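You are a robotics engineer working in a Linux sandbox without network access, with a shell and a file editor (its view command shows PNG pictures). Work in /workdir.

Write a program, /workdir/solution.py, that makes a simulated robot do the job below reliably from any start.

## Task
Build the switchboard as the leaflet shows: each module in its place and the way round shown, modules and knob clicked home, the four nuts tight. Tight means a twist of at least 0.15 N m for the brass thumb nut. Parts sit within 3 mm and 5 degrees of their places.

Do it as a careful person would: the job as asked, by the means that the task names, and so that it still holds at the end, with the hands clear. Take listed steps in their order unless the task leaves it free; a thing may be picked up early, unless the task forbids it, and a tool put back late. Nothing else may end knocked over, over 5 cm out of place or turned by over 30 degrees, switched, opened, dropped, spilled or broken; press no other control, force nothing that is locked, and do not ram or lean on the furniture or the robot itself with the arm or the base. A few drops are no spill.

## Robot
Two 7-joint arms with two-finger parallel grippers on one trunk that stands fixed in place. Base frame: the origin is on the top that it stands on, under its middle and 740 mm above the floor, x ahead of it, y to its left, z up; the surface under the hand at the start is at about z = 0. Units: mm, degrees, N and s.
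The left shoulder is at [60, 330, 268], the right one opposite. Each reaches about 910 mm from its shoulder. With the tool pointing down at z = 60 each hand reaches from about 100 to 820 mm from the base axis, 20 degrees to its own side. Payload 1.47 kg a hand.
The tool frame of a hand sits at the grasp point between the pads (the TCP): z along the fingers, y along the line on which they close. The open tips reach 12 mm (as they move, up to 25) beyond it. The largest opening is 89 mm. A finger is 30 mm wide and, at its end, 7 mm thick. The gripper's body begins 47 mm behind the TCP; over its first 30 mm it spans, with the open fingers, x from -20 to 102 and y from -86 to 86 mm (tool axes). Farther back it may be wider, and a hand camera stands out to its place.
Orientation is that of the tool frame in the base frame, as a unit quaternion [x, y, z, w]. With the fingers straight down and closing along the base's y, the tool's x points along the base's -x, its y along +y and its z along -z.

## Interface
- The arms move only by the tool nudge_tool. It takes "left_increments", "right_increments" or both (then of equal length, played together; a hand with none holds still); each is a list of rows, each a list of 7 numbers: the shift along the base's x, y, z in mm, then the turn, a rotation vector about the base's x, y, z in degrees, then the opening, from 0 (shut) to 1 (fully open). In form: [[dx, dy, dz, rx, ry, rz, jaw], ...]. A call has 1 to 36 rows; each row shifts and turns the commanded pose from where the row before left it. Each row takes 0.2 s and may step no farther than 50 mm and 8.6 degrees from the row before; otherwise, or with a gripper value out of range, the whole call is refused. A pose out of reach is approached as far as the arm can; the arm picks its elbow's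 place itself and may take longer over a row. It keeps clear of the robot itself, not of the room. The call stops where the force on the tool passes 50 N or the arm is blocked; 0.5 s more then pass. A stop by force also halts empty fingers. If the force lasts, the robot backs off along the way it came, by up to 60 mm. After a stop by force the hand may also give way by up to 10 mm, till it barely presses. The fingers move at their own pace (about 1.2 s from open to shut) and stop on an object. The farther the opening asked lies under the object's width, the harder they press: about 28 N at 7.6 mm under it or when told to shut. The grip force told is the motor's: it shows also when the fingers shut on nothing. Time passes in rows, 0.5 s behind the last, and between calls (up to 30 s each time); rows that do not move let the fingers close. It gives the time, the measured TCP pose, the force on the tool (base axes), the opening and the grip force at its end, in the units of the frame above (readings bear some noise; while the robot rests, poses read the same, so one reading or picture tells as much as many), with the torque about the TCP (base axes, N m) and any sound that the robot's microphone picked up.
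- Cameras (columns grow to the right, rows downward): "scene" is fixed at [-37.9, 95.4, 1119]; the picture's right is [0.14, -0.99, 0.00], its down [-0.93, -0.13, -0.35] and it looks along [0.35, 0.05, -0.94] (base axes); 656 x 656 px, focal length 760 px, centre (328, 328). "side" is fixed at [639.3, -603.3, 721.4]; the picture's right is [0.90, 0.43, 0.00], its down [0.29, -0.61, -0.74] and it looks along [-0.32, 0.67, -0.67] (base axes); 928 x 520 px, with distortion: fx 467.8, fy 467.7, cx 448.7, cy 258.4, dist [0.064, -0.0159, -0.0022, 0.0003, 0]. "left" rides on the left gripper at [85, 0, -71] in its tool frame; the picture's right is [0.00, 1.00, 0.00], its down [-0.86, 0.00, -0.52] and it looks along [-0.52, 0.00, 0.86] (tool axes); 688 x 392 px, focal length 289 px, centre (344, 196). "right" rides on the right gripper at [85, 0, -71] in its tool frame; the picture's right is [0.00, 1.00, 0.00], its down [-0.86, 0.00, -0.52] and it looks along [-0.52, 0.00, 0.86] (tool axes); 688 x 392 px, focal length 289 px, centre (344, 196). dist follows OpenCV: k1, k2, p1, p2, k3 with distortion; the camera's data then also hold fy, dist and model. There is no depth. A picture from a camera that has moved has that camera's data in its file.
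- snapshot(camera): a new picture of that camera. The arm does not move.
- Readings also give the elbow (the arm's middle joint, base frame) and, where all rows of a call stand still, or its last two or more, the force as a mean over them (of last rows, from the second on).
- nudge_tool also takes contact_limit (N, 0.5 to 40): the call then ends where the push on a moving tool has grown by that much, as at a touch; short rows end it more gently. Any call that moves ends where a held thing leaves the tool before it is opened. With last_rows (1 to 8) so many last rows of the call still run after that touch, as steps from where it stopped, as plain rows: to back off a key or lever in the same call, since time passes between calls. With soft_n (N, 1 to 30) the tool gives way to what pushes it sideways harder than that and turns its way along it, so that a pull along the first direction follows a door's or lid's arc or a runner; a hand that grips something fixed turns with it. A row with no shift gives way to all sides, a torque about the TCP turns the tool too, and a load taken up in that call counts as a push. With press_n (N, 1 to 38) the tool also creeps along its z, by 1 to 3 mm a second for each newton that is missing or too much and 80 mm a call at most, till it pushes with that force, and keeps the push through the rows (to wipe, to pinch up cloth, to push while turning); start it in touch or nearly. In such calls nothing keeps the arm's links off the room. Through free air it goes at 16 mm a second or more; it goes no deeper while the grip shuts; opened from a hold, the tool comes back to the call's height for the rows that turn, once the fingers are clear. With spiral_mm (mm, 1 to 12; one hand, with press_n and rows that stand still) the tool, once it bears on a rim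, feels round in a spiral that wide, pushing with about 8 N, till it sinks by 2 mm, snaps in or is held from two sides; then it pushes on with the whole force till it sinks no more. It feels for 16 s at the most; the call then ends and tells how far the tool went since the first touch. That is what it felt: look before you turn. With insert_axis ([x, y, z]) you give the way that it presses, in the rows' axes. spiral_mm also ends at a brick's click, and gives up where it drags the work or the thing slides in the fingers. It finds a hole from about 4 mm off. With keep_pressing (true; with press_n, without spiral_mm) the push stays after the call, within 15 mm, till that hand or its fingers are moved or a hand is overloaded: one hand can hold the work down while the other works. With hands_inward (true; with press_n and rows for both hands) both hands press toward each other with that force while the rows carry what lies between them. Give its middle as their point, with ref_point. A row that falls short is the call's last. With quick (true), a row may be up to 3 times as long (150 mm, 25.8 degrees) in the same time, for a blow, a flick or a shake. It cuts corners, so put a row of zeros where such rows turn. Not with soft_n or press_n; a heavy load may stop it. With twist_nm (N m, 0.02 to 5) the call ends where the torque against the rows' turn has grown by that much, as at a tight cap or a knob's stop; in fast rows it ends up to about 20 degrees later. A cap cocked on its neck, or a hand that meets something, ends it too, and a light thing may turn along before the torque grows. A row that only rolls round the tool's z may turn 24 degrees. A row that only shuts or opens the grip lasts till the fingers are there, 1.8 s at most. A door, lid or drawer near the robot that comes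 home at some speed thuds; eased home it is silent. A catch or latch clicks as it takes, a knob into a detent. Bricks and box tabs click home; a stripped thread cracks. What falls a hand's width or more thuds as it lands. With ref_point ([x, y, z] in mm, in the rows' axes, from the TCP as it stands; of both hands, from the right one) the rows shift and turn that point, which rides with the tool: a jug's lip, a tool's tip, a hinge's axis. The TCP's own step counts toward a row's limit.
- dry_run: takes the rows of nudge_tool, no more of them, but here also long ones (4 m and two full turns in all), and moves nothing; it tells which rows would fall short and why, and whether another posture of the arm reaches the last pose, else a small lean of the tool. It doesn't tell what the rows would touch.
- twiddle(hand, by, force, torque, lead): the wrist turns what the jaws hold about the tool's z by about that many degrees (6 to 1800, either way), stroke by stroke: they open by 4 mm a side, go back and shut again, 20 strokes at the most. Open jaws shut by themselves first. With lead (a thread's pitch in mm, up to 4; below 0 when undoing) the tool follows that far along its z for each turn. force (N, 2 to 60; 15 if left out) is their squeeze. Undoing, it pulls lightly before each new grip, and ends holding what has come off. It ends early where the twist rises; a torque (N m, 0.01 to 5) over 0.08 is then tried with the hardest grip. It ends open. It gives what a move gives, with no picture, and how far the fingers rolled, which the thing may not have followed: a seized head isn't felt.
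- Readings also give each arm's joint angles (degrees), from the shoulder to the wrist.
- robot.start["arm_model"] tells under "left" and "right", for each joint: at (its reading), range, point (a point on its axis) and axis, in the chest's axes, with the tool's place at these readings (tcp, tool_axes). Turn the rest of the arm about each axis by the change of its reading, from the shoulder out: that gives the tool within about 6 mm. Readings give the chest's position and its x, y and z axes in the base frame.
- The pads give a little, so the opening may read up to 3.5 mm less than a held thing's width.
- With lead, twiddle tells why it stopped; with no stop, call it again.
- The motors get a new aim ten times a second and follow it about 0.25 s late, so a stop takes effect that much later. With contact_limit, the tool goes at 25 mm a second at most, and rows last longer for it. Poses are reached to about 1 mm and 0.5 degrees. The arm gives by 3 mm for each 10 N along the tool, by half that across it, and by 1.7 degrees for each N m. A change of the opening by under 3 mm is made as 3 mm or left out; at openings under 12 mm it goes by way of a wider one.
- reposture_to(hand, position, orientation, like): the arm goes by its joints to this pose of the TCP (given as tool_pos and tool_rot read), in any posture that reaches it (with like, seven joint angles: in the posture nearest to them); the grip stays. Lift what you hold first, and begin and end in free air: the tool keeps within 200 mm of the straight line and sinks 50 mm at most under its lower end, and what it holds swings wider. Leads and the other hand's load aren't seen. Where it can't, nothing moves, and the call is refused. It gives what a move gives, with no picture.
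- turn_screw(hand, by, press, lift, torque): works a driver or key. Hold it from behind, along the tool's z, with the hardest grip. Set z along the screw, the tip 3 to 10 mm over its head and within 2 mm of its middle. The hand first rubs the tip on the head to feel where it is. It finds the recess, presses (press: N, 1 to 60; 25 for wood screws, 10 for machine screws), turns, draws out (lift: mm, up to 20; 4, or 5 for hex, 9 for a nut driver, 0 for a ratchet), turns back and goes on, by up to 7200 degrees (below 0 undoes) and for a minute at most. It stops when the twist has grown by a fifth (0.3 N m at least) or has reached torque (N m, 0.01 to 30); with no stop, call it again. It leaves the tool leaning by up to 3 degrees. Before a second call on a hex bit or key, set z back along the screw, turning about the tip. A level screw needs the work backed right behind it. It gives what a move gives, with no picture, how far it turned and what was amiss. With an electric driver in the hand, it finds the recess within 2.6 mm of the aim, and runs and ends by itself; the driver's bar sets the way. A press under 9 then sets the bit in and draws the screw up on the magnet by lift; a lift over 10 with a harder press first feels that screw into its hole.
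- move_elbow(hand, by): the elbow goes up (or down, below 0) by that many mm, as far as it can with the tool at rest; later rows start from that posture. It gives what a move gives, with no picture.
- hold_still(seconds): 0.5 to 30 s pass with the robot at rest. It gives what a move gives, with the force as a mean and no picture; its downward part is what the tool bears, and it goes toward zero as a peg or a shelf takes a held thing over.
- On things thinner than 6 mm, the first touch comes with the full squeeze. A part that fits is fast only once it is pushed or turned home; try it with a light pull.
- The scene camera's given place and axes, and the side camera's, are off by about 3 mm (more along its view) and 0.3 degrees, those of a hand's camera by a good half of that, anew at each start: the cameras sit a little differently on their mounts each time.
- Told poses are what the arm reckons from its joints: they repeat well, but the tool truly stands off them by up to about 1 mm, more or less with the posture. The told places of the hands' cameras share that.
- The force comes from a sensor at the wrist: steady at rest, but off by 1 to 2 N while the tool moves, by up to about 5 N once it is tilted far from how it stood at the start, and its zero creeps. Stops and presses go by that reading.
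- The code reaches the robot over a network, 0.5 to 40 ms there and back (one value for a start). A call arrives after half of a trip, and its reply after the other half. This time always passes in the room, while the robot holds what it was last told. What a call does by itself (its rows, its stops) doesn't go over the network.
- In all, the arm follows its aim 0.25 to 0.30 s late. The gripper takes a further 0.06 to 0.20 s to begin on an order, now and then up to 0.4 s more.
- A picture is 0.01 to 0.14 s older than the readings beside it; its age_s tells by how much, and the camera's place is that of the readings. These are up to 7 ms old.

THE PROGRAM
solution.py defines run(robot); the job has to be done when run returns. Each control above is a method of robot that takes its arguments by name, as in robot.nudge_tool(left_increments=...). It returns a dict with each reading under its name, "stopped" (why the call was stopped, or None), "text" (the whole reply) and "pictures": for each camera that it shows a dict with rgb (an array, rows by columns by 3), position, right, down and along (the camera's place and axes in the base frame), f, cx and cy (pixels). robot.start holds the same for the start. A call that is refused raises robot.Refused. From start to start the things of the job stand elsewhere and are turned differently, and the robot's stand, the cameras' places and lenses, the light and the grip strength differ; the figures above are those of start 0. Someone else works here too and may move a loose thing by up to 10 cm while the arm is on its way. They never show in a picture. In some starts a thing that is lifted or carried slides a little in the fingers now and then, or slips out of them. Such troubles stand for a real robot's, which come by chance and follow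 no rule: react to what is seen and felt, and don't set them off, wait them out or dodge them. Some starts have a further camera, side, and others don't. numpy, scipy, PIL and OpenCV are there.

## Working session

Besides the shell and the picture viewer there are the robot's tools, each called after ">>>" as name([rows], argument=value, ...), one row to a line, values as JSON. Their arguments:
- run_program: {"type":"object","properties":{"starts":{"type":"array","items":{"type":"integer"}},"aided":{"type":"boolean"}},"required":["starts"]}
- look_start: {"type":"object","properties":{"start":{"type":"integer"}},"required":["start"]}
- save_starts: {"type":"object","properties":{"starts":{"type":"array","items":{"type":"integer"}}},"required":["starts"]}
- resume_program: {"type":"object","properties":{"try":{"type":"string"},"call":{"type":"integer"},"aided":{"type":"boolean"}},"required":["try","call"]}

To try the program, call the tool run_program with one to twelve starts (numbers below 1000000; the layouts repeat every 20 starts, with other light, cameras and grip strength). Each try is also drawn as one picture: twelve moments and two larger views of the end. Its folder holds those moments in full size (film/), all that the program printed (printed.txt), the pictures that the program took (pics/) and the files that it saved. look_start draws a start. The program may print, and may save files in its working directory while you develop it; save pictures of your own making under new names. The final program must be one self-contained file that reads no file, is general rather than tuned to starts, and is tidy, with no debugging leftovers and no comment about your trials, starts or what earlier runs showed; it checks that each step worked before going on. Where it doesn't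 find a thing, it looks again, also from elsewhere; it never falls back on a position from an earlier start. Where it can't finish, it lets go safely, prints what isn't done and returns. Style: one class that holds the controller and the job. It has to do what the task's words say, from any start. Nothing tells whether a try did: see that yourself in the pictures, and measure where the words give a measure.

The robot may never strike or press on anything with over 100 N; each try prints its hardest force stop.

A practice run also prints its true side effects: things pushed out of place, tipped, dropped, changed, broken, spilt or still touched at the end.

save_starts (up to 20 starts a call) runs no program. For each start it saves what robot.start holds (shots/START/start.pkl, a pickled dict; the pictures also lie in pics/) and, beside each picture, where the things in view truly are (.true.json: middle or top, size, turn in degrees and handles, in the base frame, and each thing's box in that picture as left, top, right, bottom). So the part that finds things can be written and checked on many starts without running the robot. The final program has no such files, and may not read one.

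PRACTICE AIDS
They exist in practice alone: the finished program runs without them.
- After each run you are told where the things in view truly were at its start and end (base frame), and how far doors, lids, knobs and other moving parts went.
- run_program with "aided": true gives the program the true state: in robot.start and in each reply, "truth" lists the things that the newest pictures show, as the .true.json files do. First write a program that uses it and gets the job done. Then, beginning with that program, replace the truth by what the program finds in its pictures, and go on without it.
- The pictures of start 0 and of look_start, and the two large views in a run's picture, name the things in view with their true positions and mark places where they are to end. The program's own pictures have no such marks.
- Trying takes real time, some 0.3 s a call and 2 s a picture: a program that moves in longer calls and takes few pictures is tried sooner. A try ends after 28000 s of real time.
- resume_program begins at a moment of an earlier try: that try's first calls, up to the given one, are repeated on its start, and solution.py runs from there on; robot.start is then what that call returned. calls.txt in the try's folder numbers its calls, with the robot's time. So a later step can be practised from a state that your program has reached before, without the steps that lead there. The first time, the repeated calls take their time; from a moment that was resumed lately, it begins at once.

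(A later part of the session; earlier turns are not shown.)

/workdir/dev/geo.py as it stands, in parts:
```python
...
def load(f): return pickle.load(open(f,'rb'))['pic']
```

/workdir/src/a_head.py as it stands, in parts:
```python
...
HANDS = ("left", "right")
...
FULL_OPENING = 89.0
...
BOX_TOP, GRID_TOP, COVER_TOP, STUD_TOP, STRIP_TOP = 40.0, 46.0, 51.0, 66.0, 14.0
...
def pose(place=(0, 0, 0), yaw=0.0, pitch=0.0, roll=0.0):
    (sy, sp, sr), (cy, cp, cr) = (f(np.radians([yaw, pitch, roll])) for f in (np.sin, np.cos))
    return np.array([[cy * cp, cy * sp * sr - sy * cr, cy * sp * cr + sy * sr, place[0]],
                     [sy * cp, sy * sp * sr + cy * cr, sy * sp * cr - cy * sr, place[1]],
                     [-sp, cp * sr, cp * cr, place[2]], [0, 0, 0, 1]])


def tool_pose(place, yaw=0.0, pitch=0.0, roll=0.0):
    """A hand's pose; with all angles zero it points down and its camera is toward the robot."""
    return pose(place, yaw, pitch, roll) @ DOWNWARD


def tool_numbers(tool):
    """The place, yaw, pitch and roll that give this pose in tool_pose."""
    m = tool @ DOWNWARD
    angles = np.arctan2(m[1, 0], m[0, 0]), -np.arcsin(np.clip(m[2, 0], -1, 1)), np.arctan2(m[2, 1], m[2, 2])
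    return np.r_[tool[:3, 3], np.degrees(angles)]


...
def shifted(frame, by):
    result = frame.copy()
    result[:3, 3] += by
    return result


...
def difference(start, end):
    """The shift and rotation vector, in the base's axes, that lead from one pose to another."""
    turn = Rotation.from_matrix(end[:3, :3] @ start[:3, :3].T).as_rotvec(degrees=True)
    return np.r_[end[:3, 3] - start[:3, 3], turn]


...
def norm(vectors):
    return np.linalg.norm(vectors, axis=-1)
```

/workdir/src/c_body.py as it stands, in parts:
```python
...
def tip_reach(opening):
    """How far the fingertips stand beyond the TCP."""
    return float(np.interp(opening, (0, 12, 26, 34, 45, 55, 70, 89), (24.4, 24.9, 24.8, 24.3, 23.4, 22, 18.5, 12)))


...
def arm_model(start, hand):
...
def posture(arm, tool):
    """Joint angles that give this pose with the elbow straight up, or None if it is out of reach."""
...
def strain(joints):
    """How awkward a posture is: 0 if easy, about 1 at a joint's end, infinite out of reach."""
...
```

```bash
cd /workdir && cat dev/shp.py dev/e4.py dev/mont.py dev/geo.py dev/rect.py
```

```text
import numpy as np, cv2
from types import SimpleNamespace as Rec
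from scipy.spatial.transform import Rotation as Rot

def pose(p=(0,0,0),yaw=0,pitch=0,roll=0):
    T=np.eye(4); T[:3,:3]=Rot.from_euler('ZYX',[yaw,pitch,roll],degrees=True).as_matrix(); T[:3,3]=p; return T
def apply(T,P): return np.asarray(P,float)@T[:3,:3].T+T[:3,3]
def rect(w,h,x=0,y=0): return np.array([[-w,-h],[w,-h],[w,h],[-w,h]])/2+[x,y]
def disc(d,x=0,y=0,n=20):
    a=np.arange(n)*2*np.pi/n
    return np.c_[np.cos(a),np.sin(a)]*d/2*1.008+[x,y]
def prism(outline,z0,z1,kind='solid',at=None,n=(8,3)):
    """returns edge samples rows [p,t,n1,n2,smooth] and planes"""
    o=np.asarray(outline,float); k=len(o); t=np.roll(o,-1,0)-o; L=np.linalg.norm(t,axis=1); t=np.c_[t/L[:,None],np.zeros(k)]
    s=np.c_[t[:,1],-t[:,0],np.zeros(k)]*(-1 if kind=='hole' else 1); up=np.array([0,0,1.]); rows=[]
    for i in range(k):
        m=n[0] if k==4 else 1
        for f in (np.arange(m)+1)/(m+1):
            xy=o[i]+t[i,:2]*L[i]*f
            rows.append([*xy,z1,*t[i],*up,*(s[i] if kind!='mark' else up),0])
            if z0<z1: rows.append([*xy,z0,*t[i],*(s[i] if kind=='hole' else -up),*s[i],0])
        if z0<z1 and kind=='solid':
            for f in (np.arange(n[1])+1)/(n[1]+1): rows.append([*o[i],z0+f*(z1-z0),*up,*s[i-1],*s[i],k>4])
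    rows=np.array(rows,float)
    A=np.vstack([s,up,-up]); b=np.r_[(s[:,:2]*o).sum(1),z1,-z0]
    if at is not None:
        R=at[:3,:3]; rows[:,:3]=apply(at,rows[:,:3])
        for j in(3,6,9): rows[:,j:j+3]=rows[:,j:j+3]@R.T
        A=A@R.T; b=b+A@at[:3,3]
    return rows,((A,b) if kind=='solid' else None)
def shape(*parts):
    return Rec(E=np.vstack([p[0] for p in parts]),solids=[p[1] for p in parts if p[1] is not None])
def hidden(solids,P,eye):
    D=eye-P; D/=np.linalg.norm(D,axis=1)[:,None]; out=np.zeros(len(P),bool)
    for A,b in solids:
        gap=b-0.05-P@A.T; rate=D@A.T
        with np.errstate(divide='ignore',invalid='ignore'): t=gap/rate
        out|=np.where(rate<0,t,0.1).max(1).clip(0.1)<np.where(rate>=0,t,1e9).min(1)
    return out
def visible(S,eye):
    E=S.E; D=eye-E[:,:3]; f1=(D*E[:,6:9]).sum(1)>0; f2=(D*E[:,9:12]).sum(1)>0
    ok=np.where(E[:,12]>0,f1!=f2,f1|f2)
    return np.flatnonzero(ok&~hidden(S.solids,E[:,:3],eye))
def camera(pic):
    T=np.eye(4); R=np.c_[pic['right'],pic['down'],pic['along']]; T[:3,:3]=Rot.from_matrix(R).as_matrix(); T[:3,3]=pic['position']; return T
def project(pic,P): return P[...,:2]/P[...,2:]*pic['f']+[pic['cx']-.5,pic['cy']-.5]
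def find_edges(img,uv,nrm,reach):
    s=np.arange(-reach-1,reach+1.01,.25); tan=nrm[:,::-1]*[1,-1]; prof=0
    for k in(-1,0,1):
        q=(uv[:,None]+s[None,:,None]*nrm[:,None]+k*tan[:,None]).astype(np.float32)
        prof=prof+cv2.remap(img,q[...,0],q[...,1],cv2.INTER_CUBIC,borderMode=cv2.BORDER_REPLICATE)/3
    g=np.linalg.norm(prof[:,6:]-prof[:,:-6],axis=2); s=s[3:-3]
    peak=(g[:,1:-1]>=g[:,:-2])&(g[:,1:-1]>g[:,2:])
    val=peak*np.sqrt(g[:,1:-1])*np.exp(-.5*(s[1:-1]/(.7*reach))**2)
    i=val.argmax(1)+1; r=np.arange(len(uv)); a,b,c=g[r,i-1],g[r,i],g[r,i+1]
    return s[i]+.125*(a-c)/np.minimum(a-2*b+c,-1e-6),b*(val.max(1)>0)
def delta(v):
    T=np.eye(4); T[:3,:3]=Rot.from_rotvec(v[3:],degrees=True).as_matrix(); T[:3,3]=v[:3]; return T

def frustum(w,h,c,z1):
    top=rect(w,h); bot=rect(w-2*c,h-2*c); rows=[]; up=np.array([0,0,1.]); N=[]
    for i in range(4):
        a,b=np.r_[bot[i],0],np.r_[bot[(i+1)%4],0]; t=(b-a)/np.linalg.norm(b-a); e=np.r_[top[i],z1]-a; n=np.cross(t,e); N.append(n/np.linalg.norm(n))
    for i in range(4):
        a,b=np.r_[bot[i],0],np.r_[bot[(i+1)%4],0]; t=(b-a)/np.linalg.norm(b-a); e=np.r_[top[i],z1]-a
        for f in (np.arange(8)+1)/9: rows.append([*(a+f*(b-a)),*t,*-up,*N[i],0])
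        for f in (.3,.5,.7): rows.append([*(a+f*e),*(e/np.linalg.norm(e)),*N[i-1],*N[i],0])
    A=np.vstack([N,up,-up]); return np.array(rows),(A,np.r_[(np.array(N)[:,:2]*bot).sum(1),z1,0])
import pickle
def run(robot):
    st=[robot.start]; arms={h:arm_model(robot.start,h) for h in HANDS}; out=[]; log=[]
    def tool(h):
        T=pose(st[0][h+'_tool_pos']); T[:3,:3]=Rotation.from_quat(st[0][h+'_tool_rot']).as_matrix(); return T
    def go(h,T):
        q=posture(arms[h],T)
        if q is None: return
        try: st[0]=robot.reposture_to(hand=h,position=T[:3,3].tolist(),orientation=Rotation.from_matrix(T[:3,:3]).as_quat().tolist(),like=q.tolist())
        except robot.Refused as e: log.append(f'REF {h} {T[:3,3].round()} {q.round()} {e}'); return
        log.append(f"{h} {T[:3,3].round()} {difference(tool(h),T).round(1)} {np.round(st[0][h+'_joint angles'])} {q.round()} {st[0]['stopped']}")
    def snap(h,tag):
        p=robot.snapshot(camera=h)['pictures'][h]; out.append(dict(pic=p,hand=h,tool=tool(h),tag=tag))
    tr={}
    for t in robot.start['truth']: tr.setdefault(t['name'],[]).append(t)
    yc=(tr['module grid'][0]['centre'][1]+tr['cover plate'][0]['centre'][1])/2
    for h,s in(('left',1),('right',-1)):
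        o='right' if s>0 else 'left'; y=yc-s*420; dy=y+s*330
        go(o,tool_pose((60+np.sqrt(max(330**2-dy**2,150**2)),y,300),180+heading((250,dy))))
        for x,y in((480,yc+s*400),(480,yc+s*60),(290,yc-s*20),(300,yc+s*380)):
            R=tool_pose((0,0,0),180,CAMERA_LEAN); go(h,shifted(R,np.array([x,y,300])-apply(R,CAMERA_PLACE))); snap(h,'survey')
        c=tr['module grid' if s>0 else 'cover plate'][0]['centre']; az=heading(np.array(c[:2])-arms[h].points[0,:2])
        for tw in(-110,0,110):
            go(h,tool_pose((c[0],c[1],170),az+180+tw)); snap(h,'cal')
        small=[t for t in robot.start['truth'] if t['size'][0]<50 and (t['centre'][1]-yc)*s>0 and t['centre'][0]<530]
        small.sort(key=lambda t:t['name'].startswith('rocker'))
        for t in small[:4]:
            if t['tilt']: G=tool_pose((*t['centre'][:2],15),t['yaw'],-23)@pose((0,0,-85))
            else: G=tool_pose((*t['centre'][:2],115),t['yaw']+90*np.random.randint(4))
            if strain(posture(arms[h],G))>.8: continue
            go(h,shifted(G,[0,0,30])); go(h,G); snap(h,'hover')
        go(h,shifted(tool(h),[-50,0,100]))
    pickle.dump(dict(views=out,truth=robot.start['truth'],start={h:robot.start['pictures'][h] for h in HANDS}),open('data.pkl','wb'))
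    open('log.txt','w').write('\n'.join(log))
import sys,cv2,numpy as np
# mont.py out cols scale files...
out,cols,sc=sys.argv[1],int(sys.argv[2]),float(sys.argv[3])
ims=[]
for f in sys.argv[4:]:
    crop=None
    if ':' in f: f,c=f.split(':'); crop=[int(x) for x in c.split(',')]
    im=cv2.imread(f)
    if crop: im=im[crop[1]:crop[3],crop[0]:crop[2]]
    im=cv2.resize(im,None,fx=sc,fy=sc,interpolation=cv2.INTER_CUBIC if sc>=1 else cv2.INTER_AREA)
    cv2.putText(im,f.split('/')[-1][:-4],(3,12),0,0.45,(0,255,255),1)
    ims.append(im)
H=max(i.shape[0] for i in ims);W=max(i.shape[1] for i in ims)
ims=[cv2.copyMakeBorder(i,0,H-i.shape[0],0,W-i.shape[1],0) for i in ims]
while len(ims)%cols: ims.append(ims[0]*0)
cv2.imwrite(out,np.vstack([np.hstack(ims[i:i+cols]) for i in range(0,len(ims),cols)]))
import numpy as np,cv2,pickle
def ray(p,uv):
    uv=np.array(uv,float).reshape(-1,2)
    if 'dist' in p:
        K=np.array([[p['f'],0,p['cx']],[0,p.get('fy',p['f']),p['cy']],[0,0,1]])
        n=cv2.undistortPoints(uv.reshape(-1,1,2),K,np.array(p['dist'])).reshape(-1,2)
    else: n=(uv-[p['cx'],p['cy']])/p['f']
    return n[:,:1]*p['right']+n[:,1:]*p['down']+p['along']
def onz(p,uv,z=0):
    d=ray(p,uv); return p['position']+d*((z-p['position'][2])/d[:,2:])
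def tri(obs):
    A=np.zeros((3,3));b=np.zeros(3)
    for p,uv in obs:
        d=ray(p,uv)[0];d/=np.linalg.norm(d);M=np.eye(3)-np.outer(d,d);A+=M;b+=M@p['position']
    return np.linalg.solve(A,b)
def proj(p,X):
    X=np.array(X,float).reshape(-1,3)-p['position']
    z=X@p['along']
    return np.c_[X@p['right']/z*p['f']+p['cx'],X@p['down']/z*p['f']+p['cy']]
def load(f): return pickle.load(open(f,'rb'))['pic']
from geo import *
def rectify(p,c,yaw,z,w,h,s=5):
    a=np.radians(yaw); ex=np.array([np.cos(a),np.sin(a)]);ey=np.array([-np.sin(a),np.cos(a)])
    u,v=np.meshgrid((np.arange(int(w*s))+.5)/s-w/2,h/2-(np.arange(int(h*s))+.5)/s)
    XY=np.array(c)+u[...,None]*ex+v[...,None]*ey
    uv=proj(p,np.c_[XY.reshape(-1,2),np.full(u.size,z)]).reshape(*u.shape,2).astype(np.float32)-.5
    im=cv2.remap(p['rgb'][:,:,::-1].copy(),uv[...,0],uv[...,1],cv2.INTER_CUBIC)
    im=(255*(im/255.)**.7).astype(np.uint8)
    for x in range(-int(w/20)*10,int(w/2)+1,10):
        cv2.line(im,(int((x+w/2)*s),0),(int((x+w/2)*s),8),(0,255,255));cv2.putText(im,str(x),(int((x+w/2)*s)-10,20),0,.35,(0,255,255))
    for y in range(-int(h/20)*10,int(h/2)+1,10):
        cv2.line(im,(0,int((h/2-y)*s)),(8,int((h/2-y)*s)),(0,255,255));cv2.putText(im,str(y),(10,int((h/2-y)*s)+4),0,.35,(0,255,255))
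    return im
if __name__=='__main__':
    R='../runs/003_start0/'
    a=rectify(load(R+'my_grid.pkl'),(284,526),-95,20,280,200,3)
    b=rectify(load(R+'my_cover.pkl'),(245,-85),-109,19,280,200,3)
    c=rectify(load(R+'my_box.pkl'),(269,241),-86,40,280,200,3)
    d=rectify(load(R+'my_grid.pkl'),(269,241),-86,40,280,200,3)
    cv2.imwrite('../pics/a.png',np.vstack([np.hstack([a,b]),np.hstack([c,d])]))
```

View /workdir/start0/pics/000_scene.png

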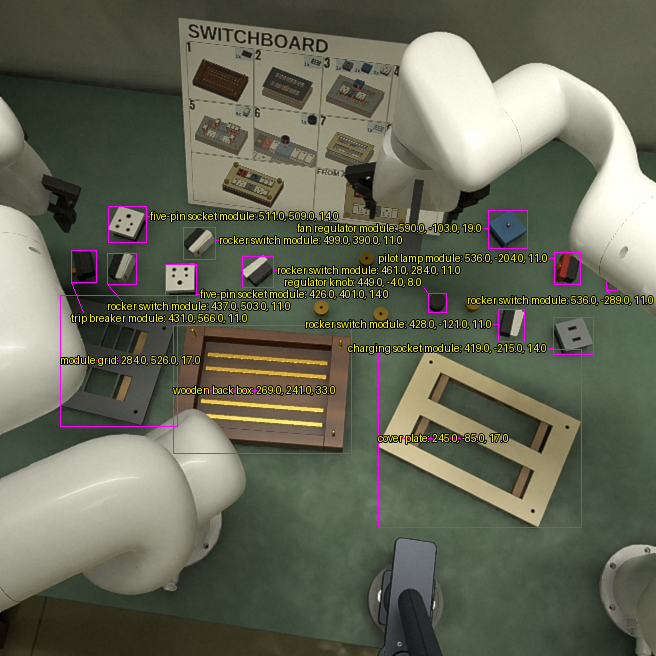

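```bash
cd /workdir && cat > dev/dump.py <<'E'
import pickle,sys,cv2,numpy as np
d=pickle.load(open(sys.argv[1]+'/data.pkl','rb'))
ims=[v['pic']['rgb'][:,:,::-1] for v in d['views'] if v['tag']==sys.argv[2]]
while len(ims)%2: ims.append(ims[0]*0)
cv2.imwrite('pics/a.png',np.vstack([np.hstack(ims[i:i+2]) for i in range(0,len(ims),2)]))
for t in d['truth'][:3]: print(t)
print(d['views'][0]['pic'].keys())
E
python3 dev/dump.py runs/007_start13 survey; cat tab.py; python3 tab.py | head -60
```

```text
{'name': 'wooden back box', 'centre': [267.0, 240.0, 33.0], 'size': [250.0, 170.0, 66.0], 'yaw': -90.0, 'tilt': 0, 'foot_top_z': [0.0, 66.0]}
{'name': 'module grid', 'centre': [214.0, 530.0, 17.0], 'size': [250.0, 170.0, 6.0], 'yaw': -67.0, 'tilt': 0, 'foot_top_z': [14.0, 20.0]}
{'name': 'cover plate', 'centre': [267.0, -60.0, 17.0], 'size': [250.0, 170.0, 5.0], 'yaw': -75.0, 'tilt': 0, 'foot_top_z': [14.0, 19.0]}
dict_keys(['position', 'right', 'down', 'along', 'f', 'cx', 'cy', 'age_s', 'rgb'])
import json,glob
for i in range(20):
    seen={}
    for f in glob.glob(f'shots/{i}/pics/*.true.json'):
        d=json.load(open(f))
        for t in d['things']:
            seen[(t['name'],tuple(t['centre']))]=t
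        ks=set(d.keys())
    s=f'{i}: '
    for (n,c),t in sorted(seen.items()):
        s+=f"{n.split()[0][:4]}({c[0]:.0f},{c[1]:.0f},{t['yaw']:.0f}{'' if t['tilt']==0 else '/'+str(t['tilt'])}) "
    print(s,ks-{'time_s','things'})
0: char(419,-215,113) cove(245,-85,-109) fan(590,-103,-49) five(426,401,101) five(511,509,-101) modu(284,526,-95) pilo(536,-204,-99/83) regu(449,-4,-150) rock(428,-121,82/83) rock(428,643,-146/83) rock(437,503,84/83) rock(461,284,-127/83) rock(499,390,60/83) rock(536,-289,-98/83) trip(431,566,-67/83) wood(269,241,-86)  set()
1: char(450,-202,164) cove(281,-107,-76) fan(500,21,-71) five(314,750,133) five(486,429,-134) modu(246,484,-101) pilo(497,133,8/83) regu(473,347,117) rock(420,688,115/83) rock(421,599,159/83) rock(450,287,-73/83) rock(488,214,169/83) rock(547,-157,-104/83) rock(581,-16,42/83) trip(501,559,57/83) wood(263,217,-6)  set()
2: char(471,-146,156) cove(184,-112,-91) fan(434,256,-97) five(497,716,135) five(517,422,20) modu(282,523,-90) pilo(606,-81,-71/83) regu(415,324,142) rock(383,-298,22/83) rock(422,506,93/83) rock(430,437,-47/83) rock(489,-16,125/83) rock(506,149,-150/83) rock(536,567,87/83) trip(457,639,103/83) wood(254,228,-108)  set()
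3: char(445,-367,-125) cove(221,-379,-90) fan(371,-393,104) five(448,114,149) five(568,301,136) modu(266,250,-84) pilo(542,-362,-54/83) regu(561,207,133) rock(383,472,123/83) rock(410,-201,5/83) rock(447,-56,144/83) rock(450,-606,23/83) rock(482,-440,83/83) rock(521,389,114/83) trip(433,209,85/83) wood(211,-76,138)  set()
4: char(395,-470,-116) cove(253,-430,-85) fan(416,-262,-110) five(461,-124,125) five(633,212,57) modu(283,216,-91) pilo(401,-354,-176/83) regu(460,51,-179) rock(433,-600,66/83) rock(440,145,13/83) rock(474,-417,-84/83) rock(489,292,167/83) rock(491,-226,-113/83) rock(502,173,117/83) trip(441,400,-70/83) wood(246,-66,79)  set()
5: char(441,-252,2) cove(271,-124,-112) fan(447,42,169) five(420,526,-98) five(513,627,64) modu(282,520,-87) pilo(462,-53,-82/83) regu(423,279,40) rock(388,735,-30/83) rock(416,655,-55/83) rock(434,203,156/83) rock(441,-160,-59/83) rock(486,456,-87/83) rock(591,-170,-18/83) trip(553,474,-58/83) wood(279,240,96)  set()
6: char(441,-57,-84) cove(243,-123,-101) fan(421,-240,-28) five(503,248,-125) five(586,520,106) modu(216,539,-91) pilo(464,65,-49/83) regu(405,-123,68) rock(389,565,88/83) rock(503,747,42/83) rock(505,318,108/83) rock(520,-132,-126/83) rock(552,-233,-158/83) rock(592,-56,-137/83) trip(531,600,-41/83) wood(281,273,176)  set()
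7: char(464,-77,-52) cove(273,-208,-80) fan(443,-254,-24) five(411,444,15) five(577,447,-98) modu(249,432,-75) pilo(539,-208,-42/83) regu(377,212,-97) rock(416,45,-120/83) rock(428,-177,61/83) rock(447,293,44/83) rock(450,370,-177/83) rock(522,296,-6/83) rock(534,-285,163/83) trip(562,551,63/83) wood(208,112,60)  set()
8: char(570,-276,54) cove(314,-208,-83) fan(593,-133,164) five(370,173,94) five(422,365,-39) modu(248,458,-103) pilo(485,64,-8/83) regu(400,268,156) rock(362,108,22/83) rock(459,595,35/83) rock(465,-225,-20/83) rock(496,330,115/83) rock(525,-362,-62/83) rock(597,406,105/83) trip(469,501,-111/83) wood(191,110,-87)  set()
9: char(494,-496,74) cove(278,-289,-90) fan(428,-127,-46) five(450,534,8) five(492,97,85) modu(274,348,-93) pilo(478,13,75/83) regu(407,308,-89) rock(311,-504,-172/83) rock(471,-199,15/83) rock(496,288,172/83) rock(509,-401,145/83) rock(516,199,-51/83) rock(536,-224,-48/83) trip(557,395,-20/83) wood(230,12,56)  set()
10: char(600,-148,163) cove(266,-220,-112) fan(441,-358,33) five(386,621,-124) five(456,378,-54) modu(311,405,-87) pilo(426,40,137/83) regu(370,182,-86) rock(459,276,77/83) rock(471,-145,34/83) rock(510,33,98/83) rock(514,114,129/83) rock(528,-278,33/83) rock(639,453,-147/83) trip(357,78,-100/83) wood(195,115,-109)  set()
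11: char(446,-207,-167) cove(282,-85,-82) fan(487,138,-69) five(542,654,17) five(567,573,-15) modu(263,502,-84) pilo(634,-143,48/83) regu(511,212,100) rock(278,720,-36/83) rock(423,-135,-93/83) rock(460,688,-80/83) rock(498,397,123/83) rock(519,-153,6/83) rock(597,-38,-6/83) trip(461,466,-11/83) wood(307,207,-83)  set()
12: char(451,63,-85) cove(239,-125,-69) fan(448,-306,137) five(298,728,147) five(512,333,-15) modu(245,541,-98) pilo(575,-96,107/83) regu(523,399,8) rock(374,351,-68/83) rock(401,677,-89/83) rock(420,-15,-171/83) rock(421,283,174/83) rock(462,-88,142/83) rock(504,493,20/83) trip(479,684,154/83) wood(222,176,8)  set()
13: char(616,-104,-1) cove(267,-60,-75) fan(503,108,-89) five(416,248,-61) five(497,751,-161) modu(214,530,-67) pilo(472,-8,-108/83) regu(465,348,177) rock(440,71,-169/83) rock(472,-234,-29/83) rock(475,588,-63/83) rock(498,-109,-56/83) rock(513,297,-77) rock(566,515,161/83) trip(444,667,42/83) wood(267,240,-90)  set()
14: char(476,-138,2) cove(277,-109,-120) fan(470,49,-147) five(421,292,-66) five(483,673,2) modu(295,515,-89) pilo(520,-69,-51/83) regu(442,129,127) rock(282,704,-45/83) rock(425,574,141/83) rock(492,257,114/83) rock(503,130,-119/83) rock(506,469,-55/83) rock(568,-206,-108/83) trip(353,745,-23/83) wood(265,233,-80)  set()
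15: char(533,-186,-20) cove(247,-122,-102) fan(510,33,-11) five(339,311,-47) five(407,521,-52) modu(247,531,-79) pilo(430,-187,-94/83) regu(471,207,-74) rock(354,-301,100/83) rock(486,135,4/83) rock(494,399,76/83) rock(530,486,-137/83) rock(562,555,-88) rock(576,-48,161/83) trip(438,746,131/83) wood(218,157,-1)  set()
16: char(451,-236,119) cove(235,-115,-114) fan(518,1,62) five(459,432,-109) five(575,643,120) modu(212,532,-81) pilo(425,-86,154/83) regu(429,369,-71) rock(390,695,-57/83) rock(416,196,-149/83) rock(449,276,65/83) rock(505,-73,-15/83) rock(510,190,-37/83) rock(647,-96,20/83) trip(292,358,108/83) wood(278,188,-95)  set()
17: char(568,-279,57) cove(266,-114,-98) fan(472,48,-9) five(436,410,0) five(444,508,68) modu(250,533,-119) pilo(457,-41,-100) regu(527,164,45) rock(451,322,-8/83) rock(481,-234,136/83) rock(483,619,11/83) rock(538,590,166/83) rock(555,-17,3/83) rock(566,-162,-10/83) trip(620,525,-45/83) wood(252,211,-92)  set()
18: char(460,-186,-28) cove(278,-126,-100) fan(433,297,31) five(415,612,67) five(466,470,-136) modu(238,538,-98) pilo(460,-279,-60/83) regu(364,258,-5) rock(389,710,-42/83) rock(423,-44,-3/83) rock(478,725,40/83) rock(484,126,127/83) rock(486,-17,90/83) rock(574,-125,34/83) trip(565,461,-86/83) wood(238,245,-89)  set()
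19: char(360,-441,69) cove(212,-389,-88) fan(345,-283,179) five(450,403,146) five(499,95,22) modu(254,246,-83) pilo(353,-573,56/83) regu(448,-34,-100) rock(374,-161,-45/83) rock(441,-387,13/83) rock(454,255,175/83) rock(576,172,-36/83) rock(582,-512,41/83) rock(627,-413,-75/83) trip(394,274,166/83) wood(196,-130,-180)  set()
```

View /workdir/pics/a.png

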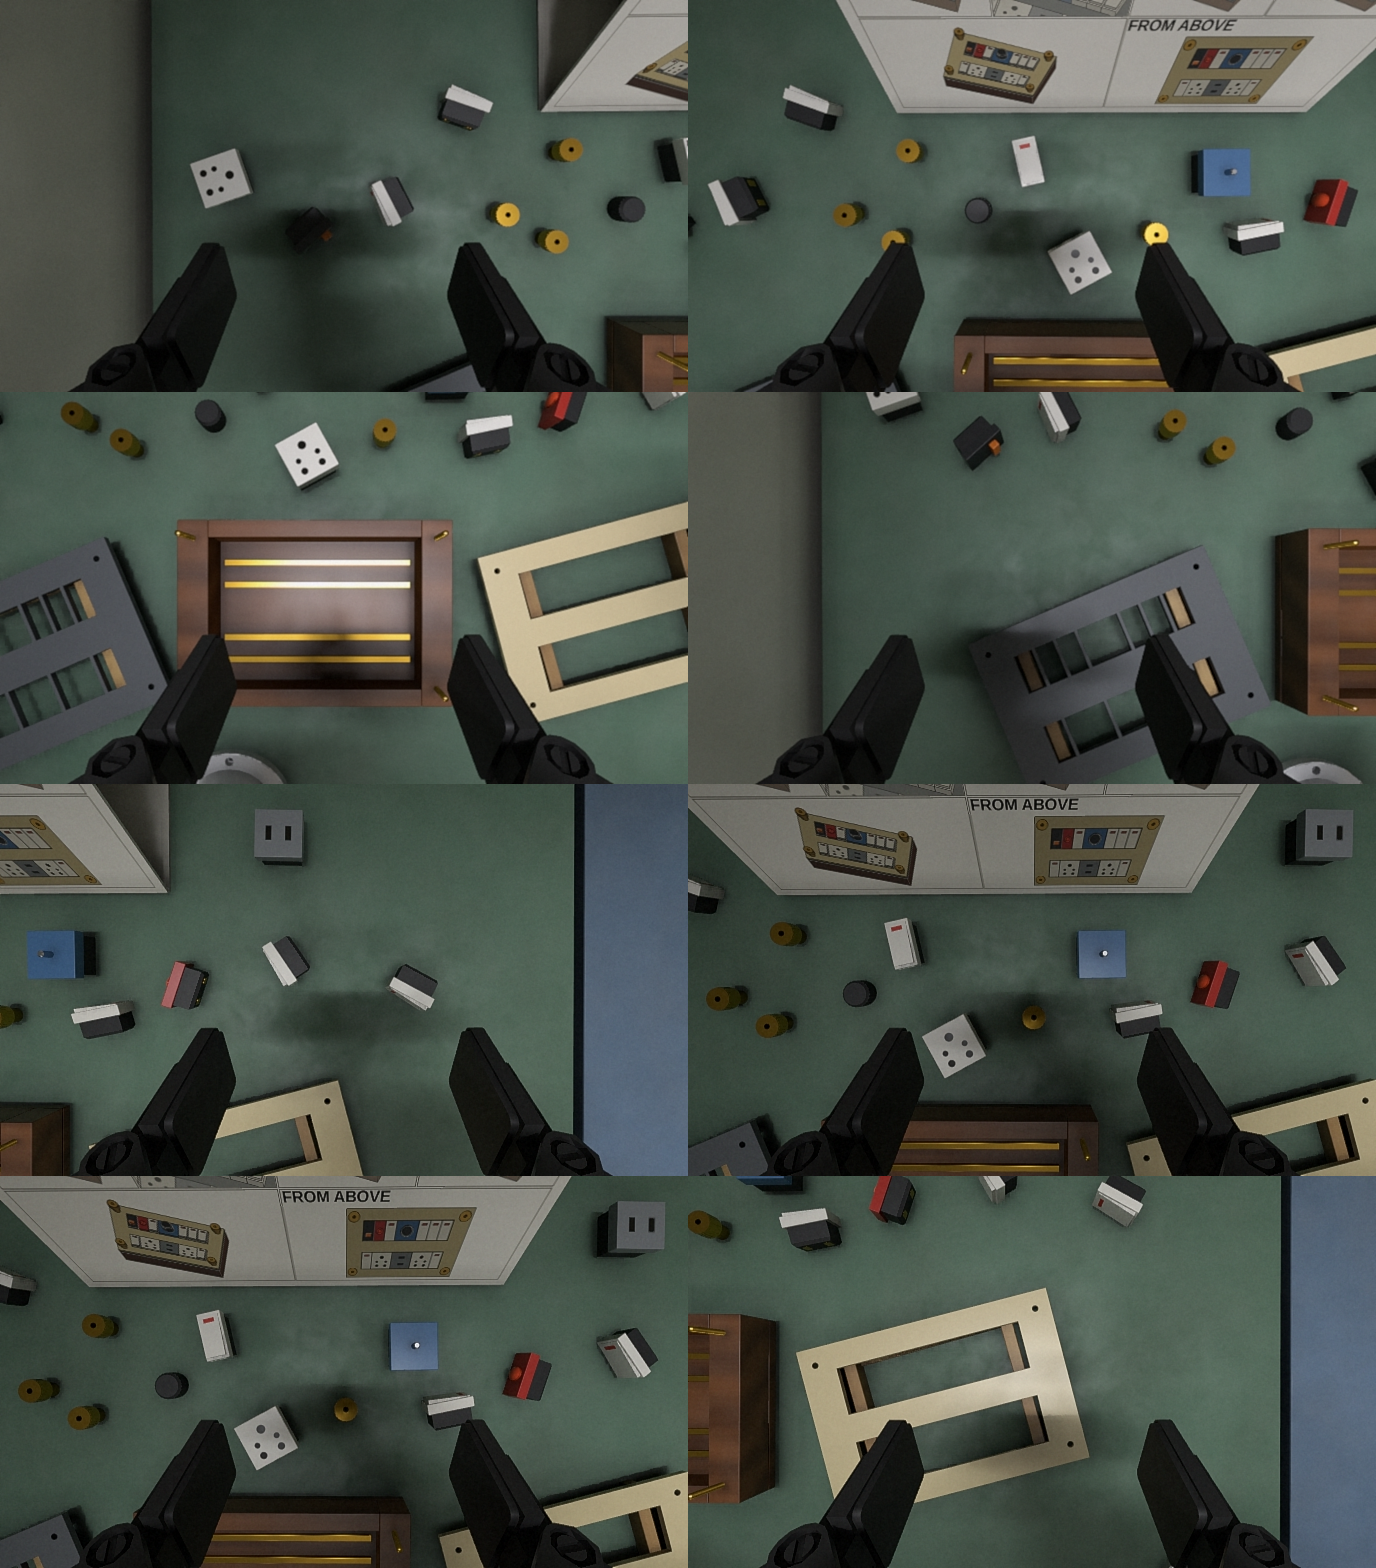

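```bash
cd /workdir && cat dev/base.py; sed -n 1,200p dev/dims.py; cat dev/dims2.py | head -60; ls runs/005_start0 runs/005_start0/pics | head -60; cat runs/005_start0/calls.txt | head
```

```text
import numpy as np, cv2, pickle, time
from scipy.spatial.transform import Rotation as Rot

def Rz(a): return Rot.from_euler('z',a,degrees=True).as_matrix()
def Ry(a): return Rot.from_euler('y',a,degrees=True).as_matrix()
def Rx(a): return Rot.from_euler('x',a,degrees=True).as_matrix()
DOWN=np.diag([-1.,1,-1])
CAM_P=np.array([85.,0,-71]); 
def down(yaw=0,pitch=0): return Rz(yaw)@Ry(pitch)@DOWN

class Base:
    def __init__(s,robot):
        s.r=robot; s.last=robot.start; s.jaw={h:min(1,robot.start[h+'_width']/88.8) for h in('left','right')}; s.n=0; s.log=[]
    def pose(s,h):
        return np.array(s.last[h+'_tool_pos'],float),Rot.from_quat(s.last[h+'_tool_rot']).as_matrix()
    def rows(s,h,p,R,jaw=None,step=45,turn=8,start=None):
        p0,R0=start or s.pose(h)
        if p is None:p=p0
        if R is None:R=R0
        if jaw is not None:s.jaw[h]=jaw
        d=np.array(p,float)-p0; rv=Rot.from_matrix(R@R0.T).as_rotvec(degrees=True)
        n=int(max(1,np.ceil(np.linalg.norm(d)/step),np.ceil(np.linalg.norm(rv)/turn)))
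        return [[*(d/n),*(rv/n),s.jaw[h]]]*n
    def send(s,h,rows,**k):
        rows=[[float(x) for x in r] for r in rows]
        for i in range(0,len(rows),36):
            t=time.time()
            s.last=s.r.nudge_tool(**{h+'_increments':rows[i:i+36]},**k)
            if s.last['stopped']: print('STOPPED',s.last['stopped']); break
        return s.last
    def move(s,h,p=None,R=None,jaw=None,step=45,turn=8,**k):
        return s.send(h,s.rows(h,p,R,jaw,step,turn),**k)
    def grip(s,h,w):
        s.jaw[h]=w/89
        return s.send(h,[[0,0,0,0,0,0,s.jaw[h]]])
    def snap(s,c,name=None):
        r=s.r.snapshot(camera=c); pic=r['pictures'][c]
        s.n+=1
        name=name or f'{s.n:03d}'
        cv2.imwrite(f'my_{name}.png',pic['rgb'][:,:,::-1])
        pickle.dump({'pic':pic,'read':{k:v for k,v in r.items() if k!='pictures'}},open(f'my_{name}.pkl','wb'))
        return pic
    def show(s,h,tag=''):
        l=s.last
        print(tag,h,'t',l['clock'],'p',l[h+'_tool_pos'],'q',l[h+'_tool_rot'],'F',l[h+'_contact_force'],'T',l[h+'_ft_torque'],'w',l[h+'_width'],l[h+'_gripper_force'],'j',l[h+'_joint angles'],{k:v for k,v in l.items() if 'sound' in k or 'heard' in k})
from shp import *
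import pickle,sys
from scipy.optimize import least_squares
D=dict(fc=1.5,fz=3,bw=18.5,bh=38.6,bz=18,cw=22,ch=44.6,cz=28,Bw=41,Bh=38,Cw=44.5,
 pw=18,ph=40.4,pz=30,pt=4,lw=12,lh=7,ly=-8,lz=35,sd=6,sz=38,
 e_d=8,e_y=10,m_d=5,m_x=10.2,m_y=-2.5,l_d=6,l_x=9.5,l_y=-13.5,uw=13,uh=5.5,uy=9,
 kd=26,kz=16,nd=22,nz=22,n1=10,ns=14,nh=5,tilt=83,
 hx=110,hy=68,hd=6,hd2=6,row=37,sh=39,gap=3,wx=181,wh=45.5,boxz=40,inx=194,iny=138,std=5,stz=66,rx=184,ry=5,rz=10,r1=26,r2=48,mw=11,mh=3.5,my=13.5)
def body(d,wide): return [frustum(d['Bw'] if wide else d['bw'],d['bh'],d['fc'],d['fz']),prism(rect(d['Bw'] if wide else d['bw'],d['bh']),d['fz'],d['bz']),prism(rect(d['Cw'] if wide else d['cw'],d['ch']),d['bz'],d['cz'])]
def M(name,d):
    cz=d['cz']
    if name=='rock':
        at=pose((0,0,d['pz']),roll=d['pt'])
        return shape(*body(d,0),prism(rect(d['pw'],d['ph']),-4,0,at=at),prism(rect(d['mw'],d['mh'],0,d['my']),0,0,'mark',at=at,n=(3,0)))
    if name=='pilot': return shape(*body(d,0))
    if name=='trip': return shape(*body(d,0),prism(rect(d['lw'],d['lh'],0,d['ly']),cz,d['lz'],n=(3,3)))
    if name=='fan': return shape(*body(d,1),prism(disc(d['sd']),cz,d['sz']))
    if name=='sock': return shape(*body(d,1),*[prism(disc(a,x,y),cz,cz,'mark') for a,x,y in[(d['e_d'],0,d['e_y'])]+[(d[k+'_d'],s*d[k+'_x'],d[k+'_y']) for k in'ml' for s in(1,-1)]])
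    if name=='usb': return shape(*body(d,1),*[prism(rect(d['uw'],d['uh'],0,s*d['uy']),cz,cz,'mark',n=(3,0)) for s in(1,-1)])
    if name=='knob': return shape(prism(disc(d['kd']),0,d['kz']))
    if name=='nut': return shape(prism(disc(d['ns']),0,d['n1']),prism(disc(d['nd']),d['n1'],d['nz']),prism(disc(d['nh']),d['nz'],d['nz'],'mark'))
    hs=[(a*d['hx'],b*d['hy']) for a in(1,-1) for b in(1,-1)]
    if name=='cover': return shape(prism(rect(250,170),0,5,n=(30,0)),*[prism(disc(d['hd2'],*h),5,5,'mark') for h in hs],*[prism(rect(d['wx'],d['wh'],0,s*d['row']),5,5,'mark',n=(20,0)) for s in(1,-1)])
    if name=='grid':
        sl=[(x*22.5,1,1) for x in(-3.5,-2.5,-1.5,1.5,2.5,3.5)]+[(0,1,2),(-78.75,-1,1),(78.75,-1,1),(-45,-1,2),(0,-1,2),(45,-1,2)]
        return shape(prism(rect(250,170),0,6,n=(30,0)),*[prism(disc(d['hd'],*h),6,6,'mark') for h in hs],*[prism(rect(22.5*w-d['gap'],d['sh'],x,r*d['row']),6,6,'mark',n=(5,0)) for x,r,w in sl])
    if name=='box': return shape(prism(rect(250,170),0,d['boxz'],n=(30,4)),prism(rect(d['inx'],d['iny']),d['boxz'],d['boxz'],'mark',n=(25,0)),*[prism(disc(d['std'],*h),d['boxz'],d['stz'],n=(0,8)) for h in hs])
def place(name,v,d,side):
    if side: return pose((v[0],v[1],0),v[2])@pose((0,0,d['cw']/2*np.sin(np.radians(d['tilt']))-d['bz']*np.cos(np.radians(d['tilt']))),pitch=side*d['tilt'])@pose((0,0,0))
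    return pose((v[0],v[1],14 if name in('grid','cover') else 0),v[2])
R3='../runs/003_start0/my_';R4='../runs/004_start0/my_'
def v3(n): return [R4+f'{n}_{y}.pkl' for y in(0,-50,50)]
objs=[('fan',(590,-103,-49),0,v3('fan')),('pilot',(536,-204,-99),0,v3('pilot')+[R3+'mods3.pkl']),('rock',(428,-121,82),0,v3('rock')+[R3+'mods2.pkl']),('rock',(536,-289,-98),0,v3('pilot')[:2]+[R3+'mods3.pkl']),
('usb',(419,-215,113),0,v3('usb')+[R3+'mods2.pkl']),('knob',(449,-4,0),0,v3('nut')),('nut',(449,-56,0),0,v3('nut')),('trip',(431,566,-67),0,v3('trip')+[R3+'mods.pkl']),('sock',(426,401,101),0,v3('sock')+[R3+'mods.pkl']),
('rock',(437,503,84),0,v3('trip')+[R3+'mods.pkl']),('cover',(245,-85,-109),0,[R3+'cover.pkl',R3+'box.pkl']),('grid',(284,526,-95),0,[R3+'grid.pkl',R3+'box.pkl']),('box',(269,241,-86),0,[R3+'grid.pkl',R3+'box.pkl',R3+'cover.pkl'])]
import json
from geo import onz
P={}
for o in objs:
    for f in o[3]:
        if f not in P:
            x=pickle.load(open(f,'rb')); p=x['pic']; p['img']=cv2.GaussianBlur(p['rgb'].astype(np.float32),(0,0),.6); p['T']=camera(p)
            p['h']=int('left' in x['read']['text'] or p['position'][1]>150); P[f]=p
O=[]
for n,v,s,fs in objs:
    v=np.array(v,float)
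    if n in('rock','pilot','trip'):
        s=1; v[:2]-=16*np.array([np.cos(np.radians(v[2])),np.sin(np.radians(v[2]))])
    O.append([n,v,s,fs])
if __name__=='__main__':
    # the truth's turn of a lying module: test which way its face points
    for o in O:
        if not o[2]: continue
        c=o[1][:2]+16*np.array([np.cos(np.radians(o[1][2])),np.sin(np.radians(o[1][2]))]); print(o[0],c,o[1][2])
from dims import *
FREE=sys.argv[1].split(',') if len(sys.argv)>1 else []
def corr(o,S,f,cal,reach):
    p=P[f]; T=np.linalg.inv(p['T']@delta(cal[p['h']]))@place(o[0],o[1],D,o[2])
    idx=visible(S,np.linalg.inv(T)[:3,3]); Pc=apply(T,S.E[idx,:3]); uv=project(p,Pc); t=project(p,apply(T,S.E[idx,:3]+.1*S.E[idx,3:6]))-uv
    t/=np.linalg.norm(t,axis=1)[:,None]+1e-9; n=t[:,::-1]*[1,-1]
    ok=(uv[:,0]>8)&(uv[:,0]<680)&(uv[:,1]>8)&(uv[:,1]<384)&~((uv[:,1]>240)&(np.abs(np.abs(uv[:,0]-344)-160)<70))
    idx,uv,n=idx[ok],uv[ok],n[ok]
    if not len(idx): return idx,uv,n,np.zeros(0)
    s,g=find_edges(p['img'],uv,n,reach); return idx,uv+s[:,None]*n,n,np.clip(g/15,0,1)
def score(o,cal):
    S=M(o[0],D); tot=[]
    for f in o[3]:
        c=corr(o,S,f,cal,1.5); tot+=list(c[3])
    return np.mean(tot)
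cal=np.array([[.64,-1.14,-.55,0,.1,0],[1.67,-.7,-4.8,0,-.19,-.19]])
def solve(free,reach,usecal,objs):
    global cal
    C=[[(f,corr(o,S,f,cal,reach)) for f in o[3]] for o in objs for S in[M(o[0],D)]]
    x0=np.r_[np.concatenate([o[1] for o in objs]),cal.ravel(),[D[k] for k in free]]; n=3*len(objs); cache={}
    def res(x):
        d=dict(D); d.update(zip(free,x[n+12:])); cl=x[n:n+12].reshape(2,6) if usecal else cal; out=[(x[n:n+12]/np.tile([1.5,1.5,1.5,.2,.2,.2],2))*1.5,(x[n+12:]-x0[n+12:])*.2]
        for i,(o,cs) in enumerate(zip(objs,C)):
            key=(o[0],tuple(x[n+12:]))
            if key not in cache: cache[key]=M(o[0],d)
            S=cache[key]
            for f,(idx,q,nr,w) in cs:
                p=P[f]; T=np.linalg.inv(p['T']@delta(cl[p['h']]))@place(o[0],x[3*i:3*i+3],d,o[2])
                out.append(w*((project(p,apply(T,S.E[idx,:3]))-q)*nr).sum(1))
        return np.concatenate(out)
    e0=res(x0); J=np.array([(res(x0+.01*v)-e0)/.01 for v in np.eye(len(x0))]).T; d=np.zeros(len(x0))
    for _ in range(6):
        e=e0+J@d; w=1/(1+(e/(reach/5))**2); w[:12+len(free)]=1; d=-np.linalg.solve((J.T*w)@J+1e-2*np.eye(len(d)),(J.T*w)@e0)
    r=Rec(x=x0+d.clip(-2,2),fun=e)
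    for i,o in enumerate(objs): o[1]=r.x[3*i:3*i+3]
    if usecal: cal=r.x[n:n+12].reshape(2,6)
    D.update(zip(free,r.x[n+12:])); return np.median(np.abs(r.fun))
for o in O:
    if o[2]:
        c=o[1][:2]+16*np.array([np.cos(np.radians(o[1][2])),np.sin(np.radians(o[1][2]))]); y=o[1][2]; best=[]
        for s in(-1,):
            for yy in(y,):
                oo=[o[0],np.r_[c-16*s*np.array([np.cos(np.radians(yy)),np.sin(np.radians(yy))]),yy],s,o[3]]
                for r in(6,4,3): solve([],r,0,[oo])
                best.append((score(oo,cal),s,yy,oo))
        print(o[0],y,[(round(b[0],2),b[1],b[2]) for b in best]); o[:]=max(best,key=lambda b:b[0])[3]
for r in(6,4,3): print(solve([],r,1,O))
keys=[k for k in D if k not in('rx','ry','rz','r1','r2','Bh','std','stz')]
for r in(3,3,2.5,2,2,2,2): print(solve(keys,r,1,O))
print({k:round(float(v),2) for k,v in D.items()}); print(cal.round(2)); print([(o[0],o[1].round(1).tolist(),o[2]) for o in O])
ims=[]
for o in [O[i] for i in(1,2,5,6)]:
    S=M(o[0],D)
    for f in o[3][:3]:
        p=P[f]; T=np.linalg.inv(p['T']@delta(cal[p['h']]))@place(o[0],o[1],D,o[2]); uv=project(p,apply(T,S.E[visible(S,np.linalg.inv(T)[:3,3]),:3]))
        c=uv.mean(0).round(); im=cv2.getRectSubPix(p['rgb'][:,:,::-1].copy(),(121,121),tuple(c)); im=cv2.resize((255*(im/255)**.6).astype(np.uint8),None,fx=2.5,fy=2.5,interpolation=cv2.INTER_CUBIC)
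        for q in ((uv-c+60.5)*2.5-.5): cv2.circle(im,tuple(np.round(q*8).astype(int)),8,(255,255,0),-1,cv2.LINE_AA,3)
        ims.append(im)
cv2.imwrite('../pics/a.png',np.vstack([np.hstack(ims[i:i+6]) for i in range(0,12,6)]))
runs/005_start0:
calls.txt
film
film.png
my_f0.pkl
my_f0.png
my_f1.pkl
my_f1.png
my_f2.pkl
my_f2.png
my_f3.pkl
my_f3.png
my_f4.pkl
my_f4.png
my_g0.pkl
my_g0.png
my_g1.pkl
my_g1.png
my_g2.pkl
my_g2.png
my_g3.pkl
my_g3.png
my_g4.pkl
my_g4.png
pics
printed.txt
solution.py

runs/005_start0/pics:
000_left.json
000_left.png
000_right.json
000_right.png
000_scene.json
000_scene.png
000_side.json
000_side.png
071_left.json
071_left.png
072_right.json
072_right.png
075_left.json
075_left.png
076_right.json
076_right.png
080_left.json
080_left.png
081_right.json
081_right.png
084_left.json
084_left.png
085_right.json
085_right.png
089_left.json
089_left.png
090_right.json
090_right.png
1 2.0 s reposture_to
2 6.3 s reposture_to
3 8.8 s reposture_to
4 14.3 s reposture_to
5 17.1 s reposture_to
6 19.6 s reposture_to
7 22.0 s reposture_to
8 26.1 s reposture_to
9 28.6 s reposture_to
10 31.0 s reposture_to
```

```bash
cd /workdir && cat > dev/lab.py <<'E'

import pickle
class Lab:
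    def __init__(s, robot):
        s.r = robot; s.now = robot.start; s.arms = {h: arm_model(pickle.load(open('/workdir/shots/0/start.pkl','rb')) if 'arm_model' not in robot.start else robot.start, h) for h in HANDS}
        s.jaw = {h: s.now[h + '_width'] if s.now[h+'_gripper_force'] < 5 else max(0, s.now[h+'_width'] - 8) for h in HANDS}; s.f = open('log.txt', 'w'); s.n = 0
    def log(s, *a): print(*a, file=s.f, flush=True)
    def tool(s, h):
        T = pose(s.now[h + '_tool_pos']); T[:3, :3] = Rotation.from_quat(s.now[h + '_tool_rot']).as_matrix(); return T
    def call(s, name, h, tag='', **k):
        s.now = getattr(s.r, name)(**k); s.n += 1; l = s.now
        extra = {k: v for k, v in l.items() if not k.startswith(('left_', 'right_', 'chest')) and k not in ('text', 'pictures', 'clock', 'truth') and v}
        s.log(s.n, f"{l['clock']:.1f}", name[:5], tag, h[0], tool_numbers(s.tool(h)).round(1), 'F', l[h + '_contact_force'], 'T', l[h + '_ft_torque'], 'w', l[h + '_width'], l[h + '_gripper_force'], extra or '')
        return l
    def go(s, h, T, tag=''):
        q = posture(s.arms[h], T)
        return s.call('reposture_to', h, tag, hand=h, position=T[:3, 3].tolist(), orientation=Rotation.from_matrix(T[:3, :3]).as_quat().tolist(), like=q.tolist())
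    def move(s, h, T=None, w=None, step=20, rest=0, tag='', **k):
        if w is not None: s.jaw[h] = w
        d = np.zeros(6) if T is None else difference(s.tool(h), T) if np.ndim(T) == 2 else np.r_[T, np.zeros(6 - len(T))]
        n = int(max(1, np.ceil(norm(d[:3]) / step), np.ceil(norm(d[3:]) / 7)))
        j = min(1, s.jaw[h] / FULL_OPENING)
        return s.call('nudge_tool', h, tag, **{h + '_increments': [[*(d / n).tolist(), j]] * n + [[0] * 6 + [j]] * rest}, **k)
    def settle(s, h, T):
        for _ in range(3):
            d = difference(s.tool(h), T)
            if norm(d[:3]) < .5 and norm(d[3:]) < .25: break
            s.move(h, T, tag='settle')
    def snap(s, h, name):
        r = s.r.snapshot(camera=h); s.n += 1; p = r['pictures'][h]
        cv2.imwrite(f'my_{name}.png', p['rgb'][:, :, ::-1]); pickle.dump(dict(pic=p, hand=h, tool=s.tool(h), width=s.now.get(h + '_width')), open(f'my_{name}.pkl', 'wb'))
        for t in r.get('truth', []):
            if norm(np.array(t['centre']) - s.tool(h)[:3, 3]) < 150: s.log('   truth', t['name'], t['centre'], t['yaw'], t['tilt'])
        return r
    def best(s, h, Ts): return min(Ts, key=lambda T: strain(posture(s.arms[h], T)))
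E
cat > dev/build.sh <<'E'
#!/bin/bash
# build.sh lab file -> experiment;  build.sh [devfile] -> whole program
cd /workdir
if [ "$1" = lab ]; then cat src/a_head.py src/c_body.py dev/lab.py dev/$2 > solution.py
else cat src/*.py > solution.py; [ -n "$1" ] && cat dev/$1 >> solution.py; fi
python3 -c "import ast;ast.parse(open('solution.py').read())" && wc -l solution.py
E
chmod +x dev/build.sh
cat > dev/e5.py <<'E'

def run(robot):
    L = Lab(robot); h = 'left'
    L.go('right', tool_pose((350, -330, 300), 180))
    grid = pose((284, 526, 14), -95); box = pose((269, 241, 0), -86)
    g = tool_pose((0, 0, tip_reach(35) - 3), 0)
    L.log([[strain(posture(L.arms[h], F @ pose(yaw=a) @ g)) for a in (0, 180)] for F in (grid, box)])
    g = pose(yaw=0) @ g
    L.go(h, shifted(grid @ g, [0, 0, 80])); L.snap(h, 'hover'); L.move(h, w=52)
    L.move(h, shifted(grid @ g, [0, 0, 15])); L.settle(h, shifted(grid @ g, [0, 0, 15]))
    L.move(h, grid @ g, step=5, contact_limit=8); L.move(h, w=20, tag='shut'); L.move(h, rest=3); L.snap(h, 'shut')
    L.move(h, [0, 0, 90], rest=3, tag='lift'); L.snap(h, 'held')
    T = box @ pose((0, 0, BOX_TOP)) @ g
    L.go(h, shifted(T, [0, 0, 65])); L.snap(h, 'over')
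    L.move(h, shifted(T, [0, 0, 31])); L.settle(h, shifted(T, [0, 0, 31])); L.snap(h, 'over2')
    L.move(h, shifted(T, [0, 0, -3]), step=2, contact_limit=8, tag='down'); L.move(h, rest=3); L.snap(h, 'down')
    L.log(L.now['text'])
E
dev/build.sh lab e5.py
```

```text
265 solution.py
```

>>> run_program(starts=[0], aided=true)

```text
start 0: the program ran to its end; ended at 29 s after 24 calls; force stops 0; side effects: board grid is still touched; picture: runs/008_start0/film.png
truly, at the start (base frame, mm): wooden back box middle [269.0, 241.0, 33.0], turned -86.0 degrees; module grid middle [284.0, 526.0, 17.0], turned -95.0 degrees; cover plate middle [245.0, -85.0, 17.0], turned -109.0 degrees; rocker switch module middle [437.0, 503.0, 11.0], turned 84.0 degrees; five-pin socket module middle [426.0, 401.0, 14.0], turned 101.0 degrees; trip breaker module middle [431.0, 566.0, 11.0], turned -67.0 degrees; rocker switch module middle [499.0, 390.0, 11.0], turned 60.0 degrees; five-pin socket module middle [511.0, 509.0, 14.0], turned -101.0 degrees; rocker switch module middle [428.0, 643.0, 11.0], turned -146.0 degrees; rocker switch module middle [461.0, 284.0, 11.0], turned -127.0 degrees; fan regulator module middle [590.0, -103.0, 19.0], turned -49.0 degrees; pilot lamp module middle [536.0, -204.0, 11.0], turned -99.0 degrees; rocker switch module middle [428.0, -121.0, 11.0], turned 82.0 degrees; charging socket module middle [419.0, -215.0, 14.0], turned 113.0 degrees; rocker switch module middle [536.0, -289.0, 11.0], turned -98.0 degrees; regulator knob middle [449.0, -4.0, 8.0], turned -150.0 degrees
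truly, at the end (base frame, mm): wooden back box middle [269.0, 241.0, 33.0], turned -86.0 degrees; module grid middle [270.0, 240.0, 43.0], turned -86.0 degrees; cover plate middle [245.0, -85.0, 17.0], turned -109.0 degrees; rocker switch module middle [437.0, 503.0, 11.0], turned 84.0 degrees; five-pin socket module middle [426.0, 401.0, 14.0], turned 101.0 degrees; trip breaker module middle [431.0, 566.0, 11.0], turned -67.0 degrees; rocker switch module middle [499.0, 390.0, 11.0], turned 60.0 degrees; five-pin socket module middle [511.0, 509.0, 14.0], turned -101.0 degrees; rocker switch module middle [428.0, 643.0, 11.0], turned -146.0 degrees; rocker switch module middle [461.0, 284.0, 11.0], turned -127.0 degrees; fan regulator module middle [590.0, -103.0, 19.0], turned -49.0 degrees; pilot lamp module middle [536.0, -204.0, 11.0], turned -99.0 degrees; rocker switch module middle [428.0, -121.0, 11.0], turned 82.0 degrees; charging socket module middle [419.0, -215.0, 14.0], turned 113.0 degrees; rocker switch module middle [536.0, -289.0, 11.0], turned -98.0 degrees; regulator knob middle [449.0, -4.0, 8.0], turned -150.0 degrees
```

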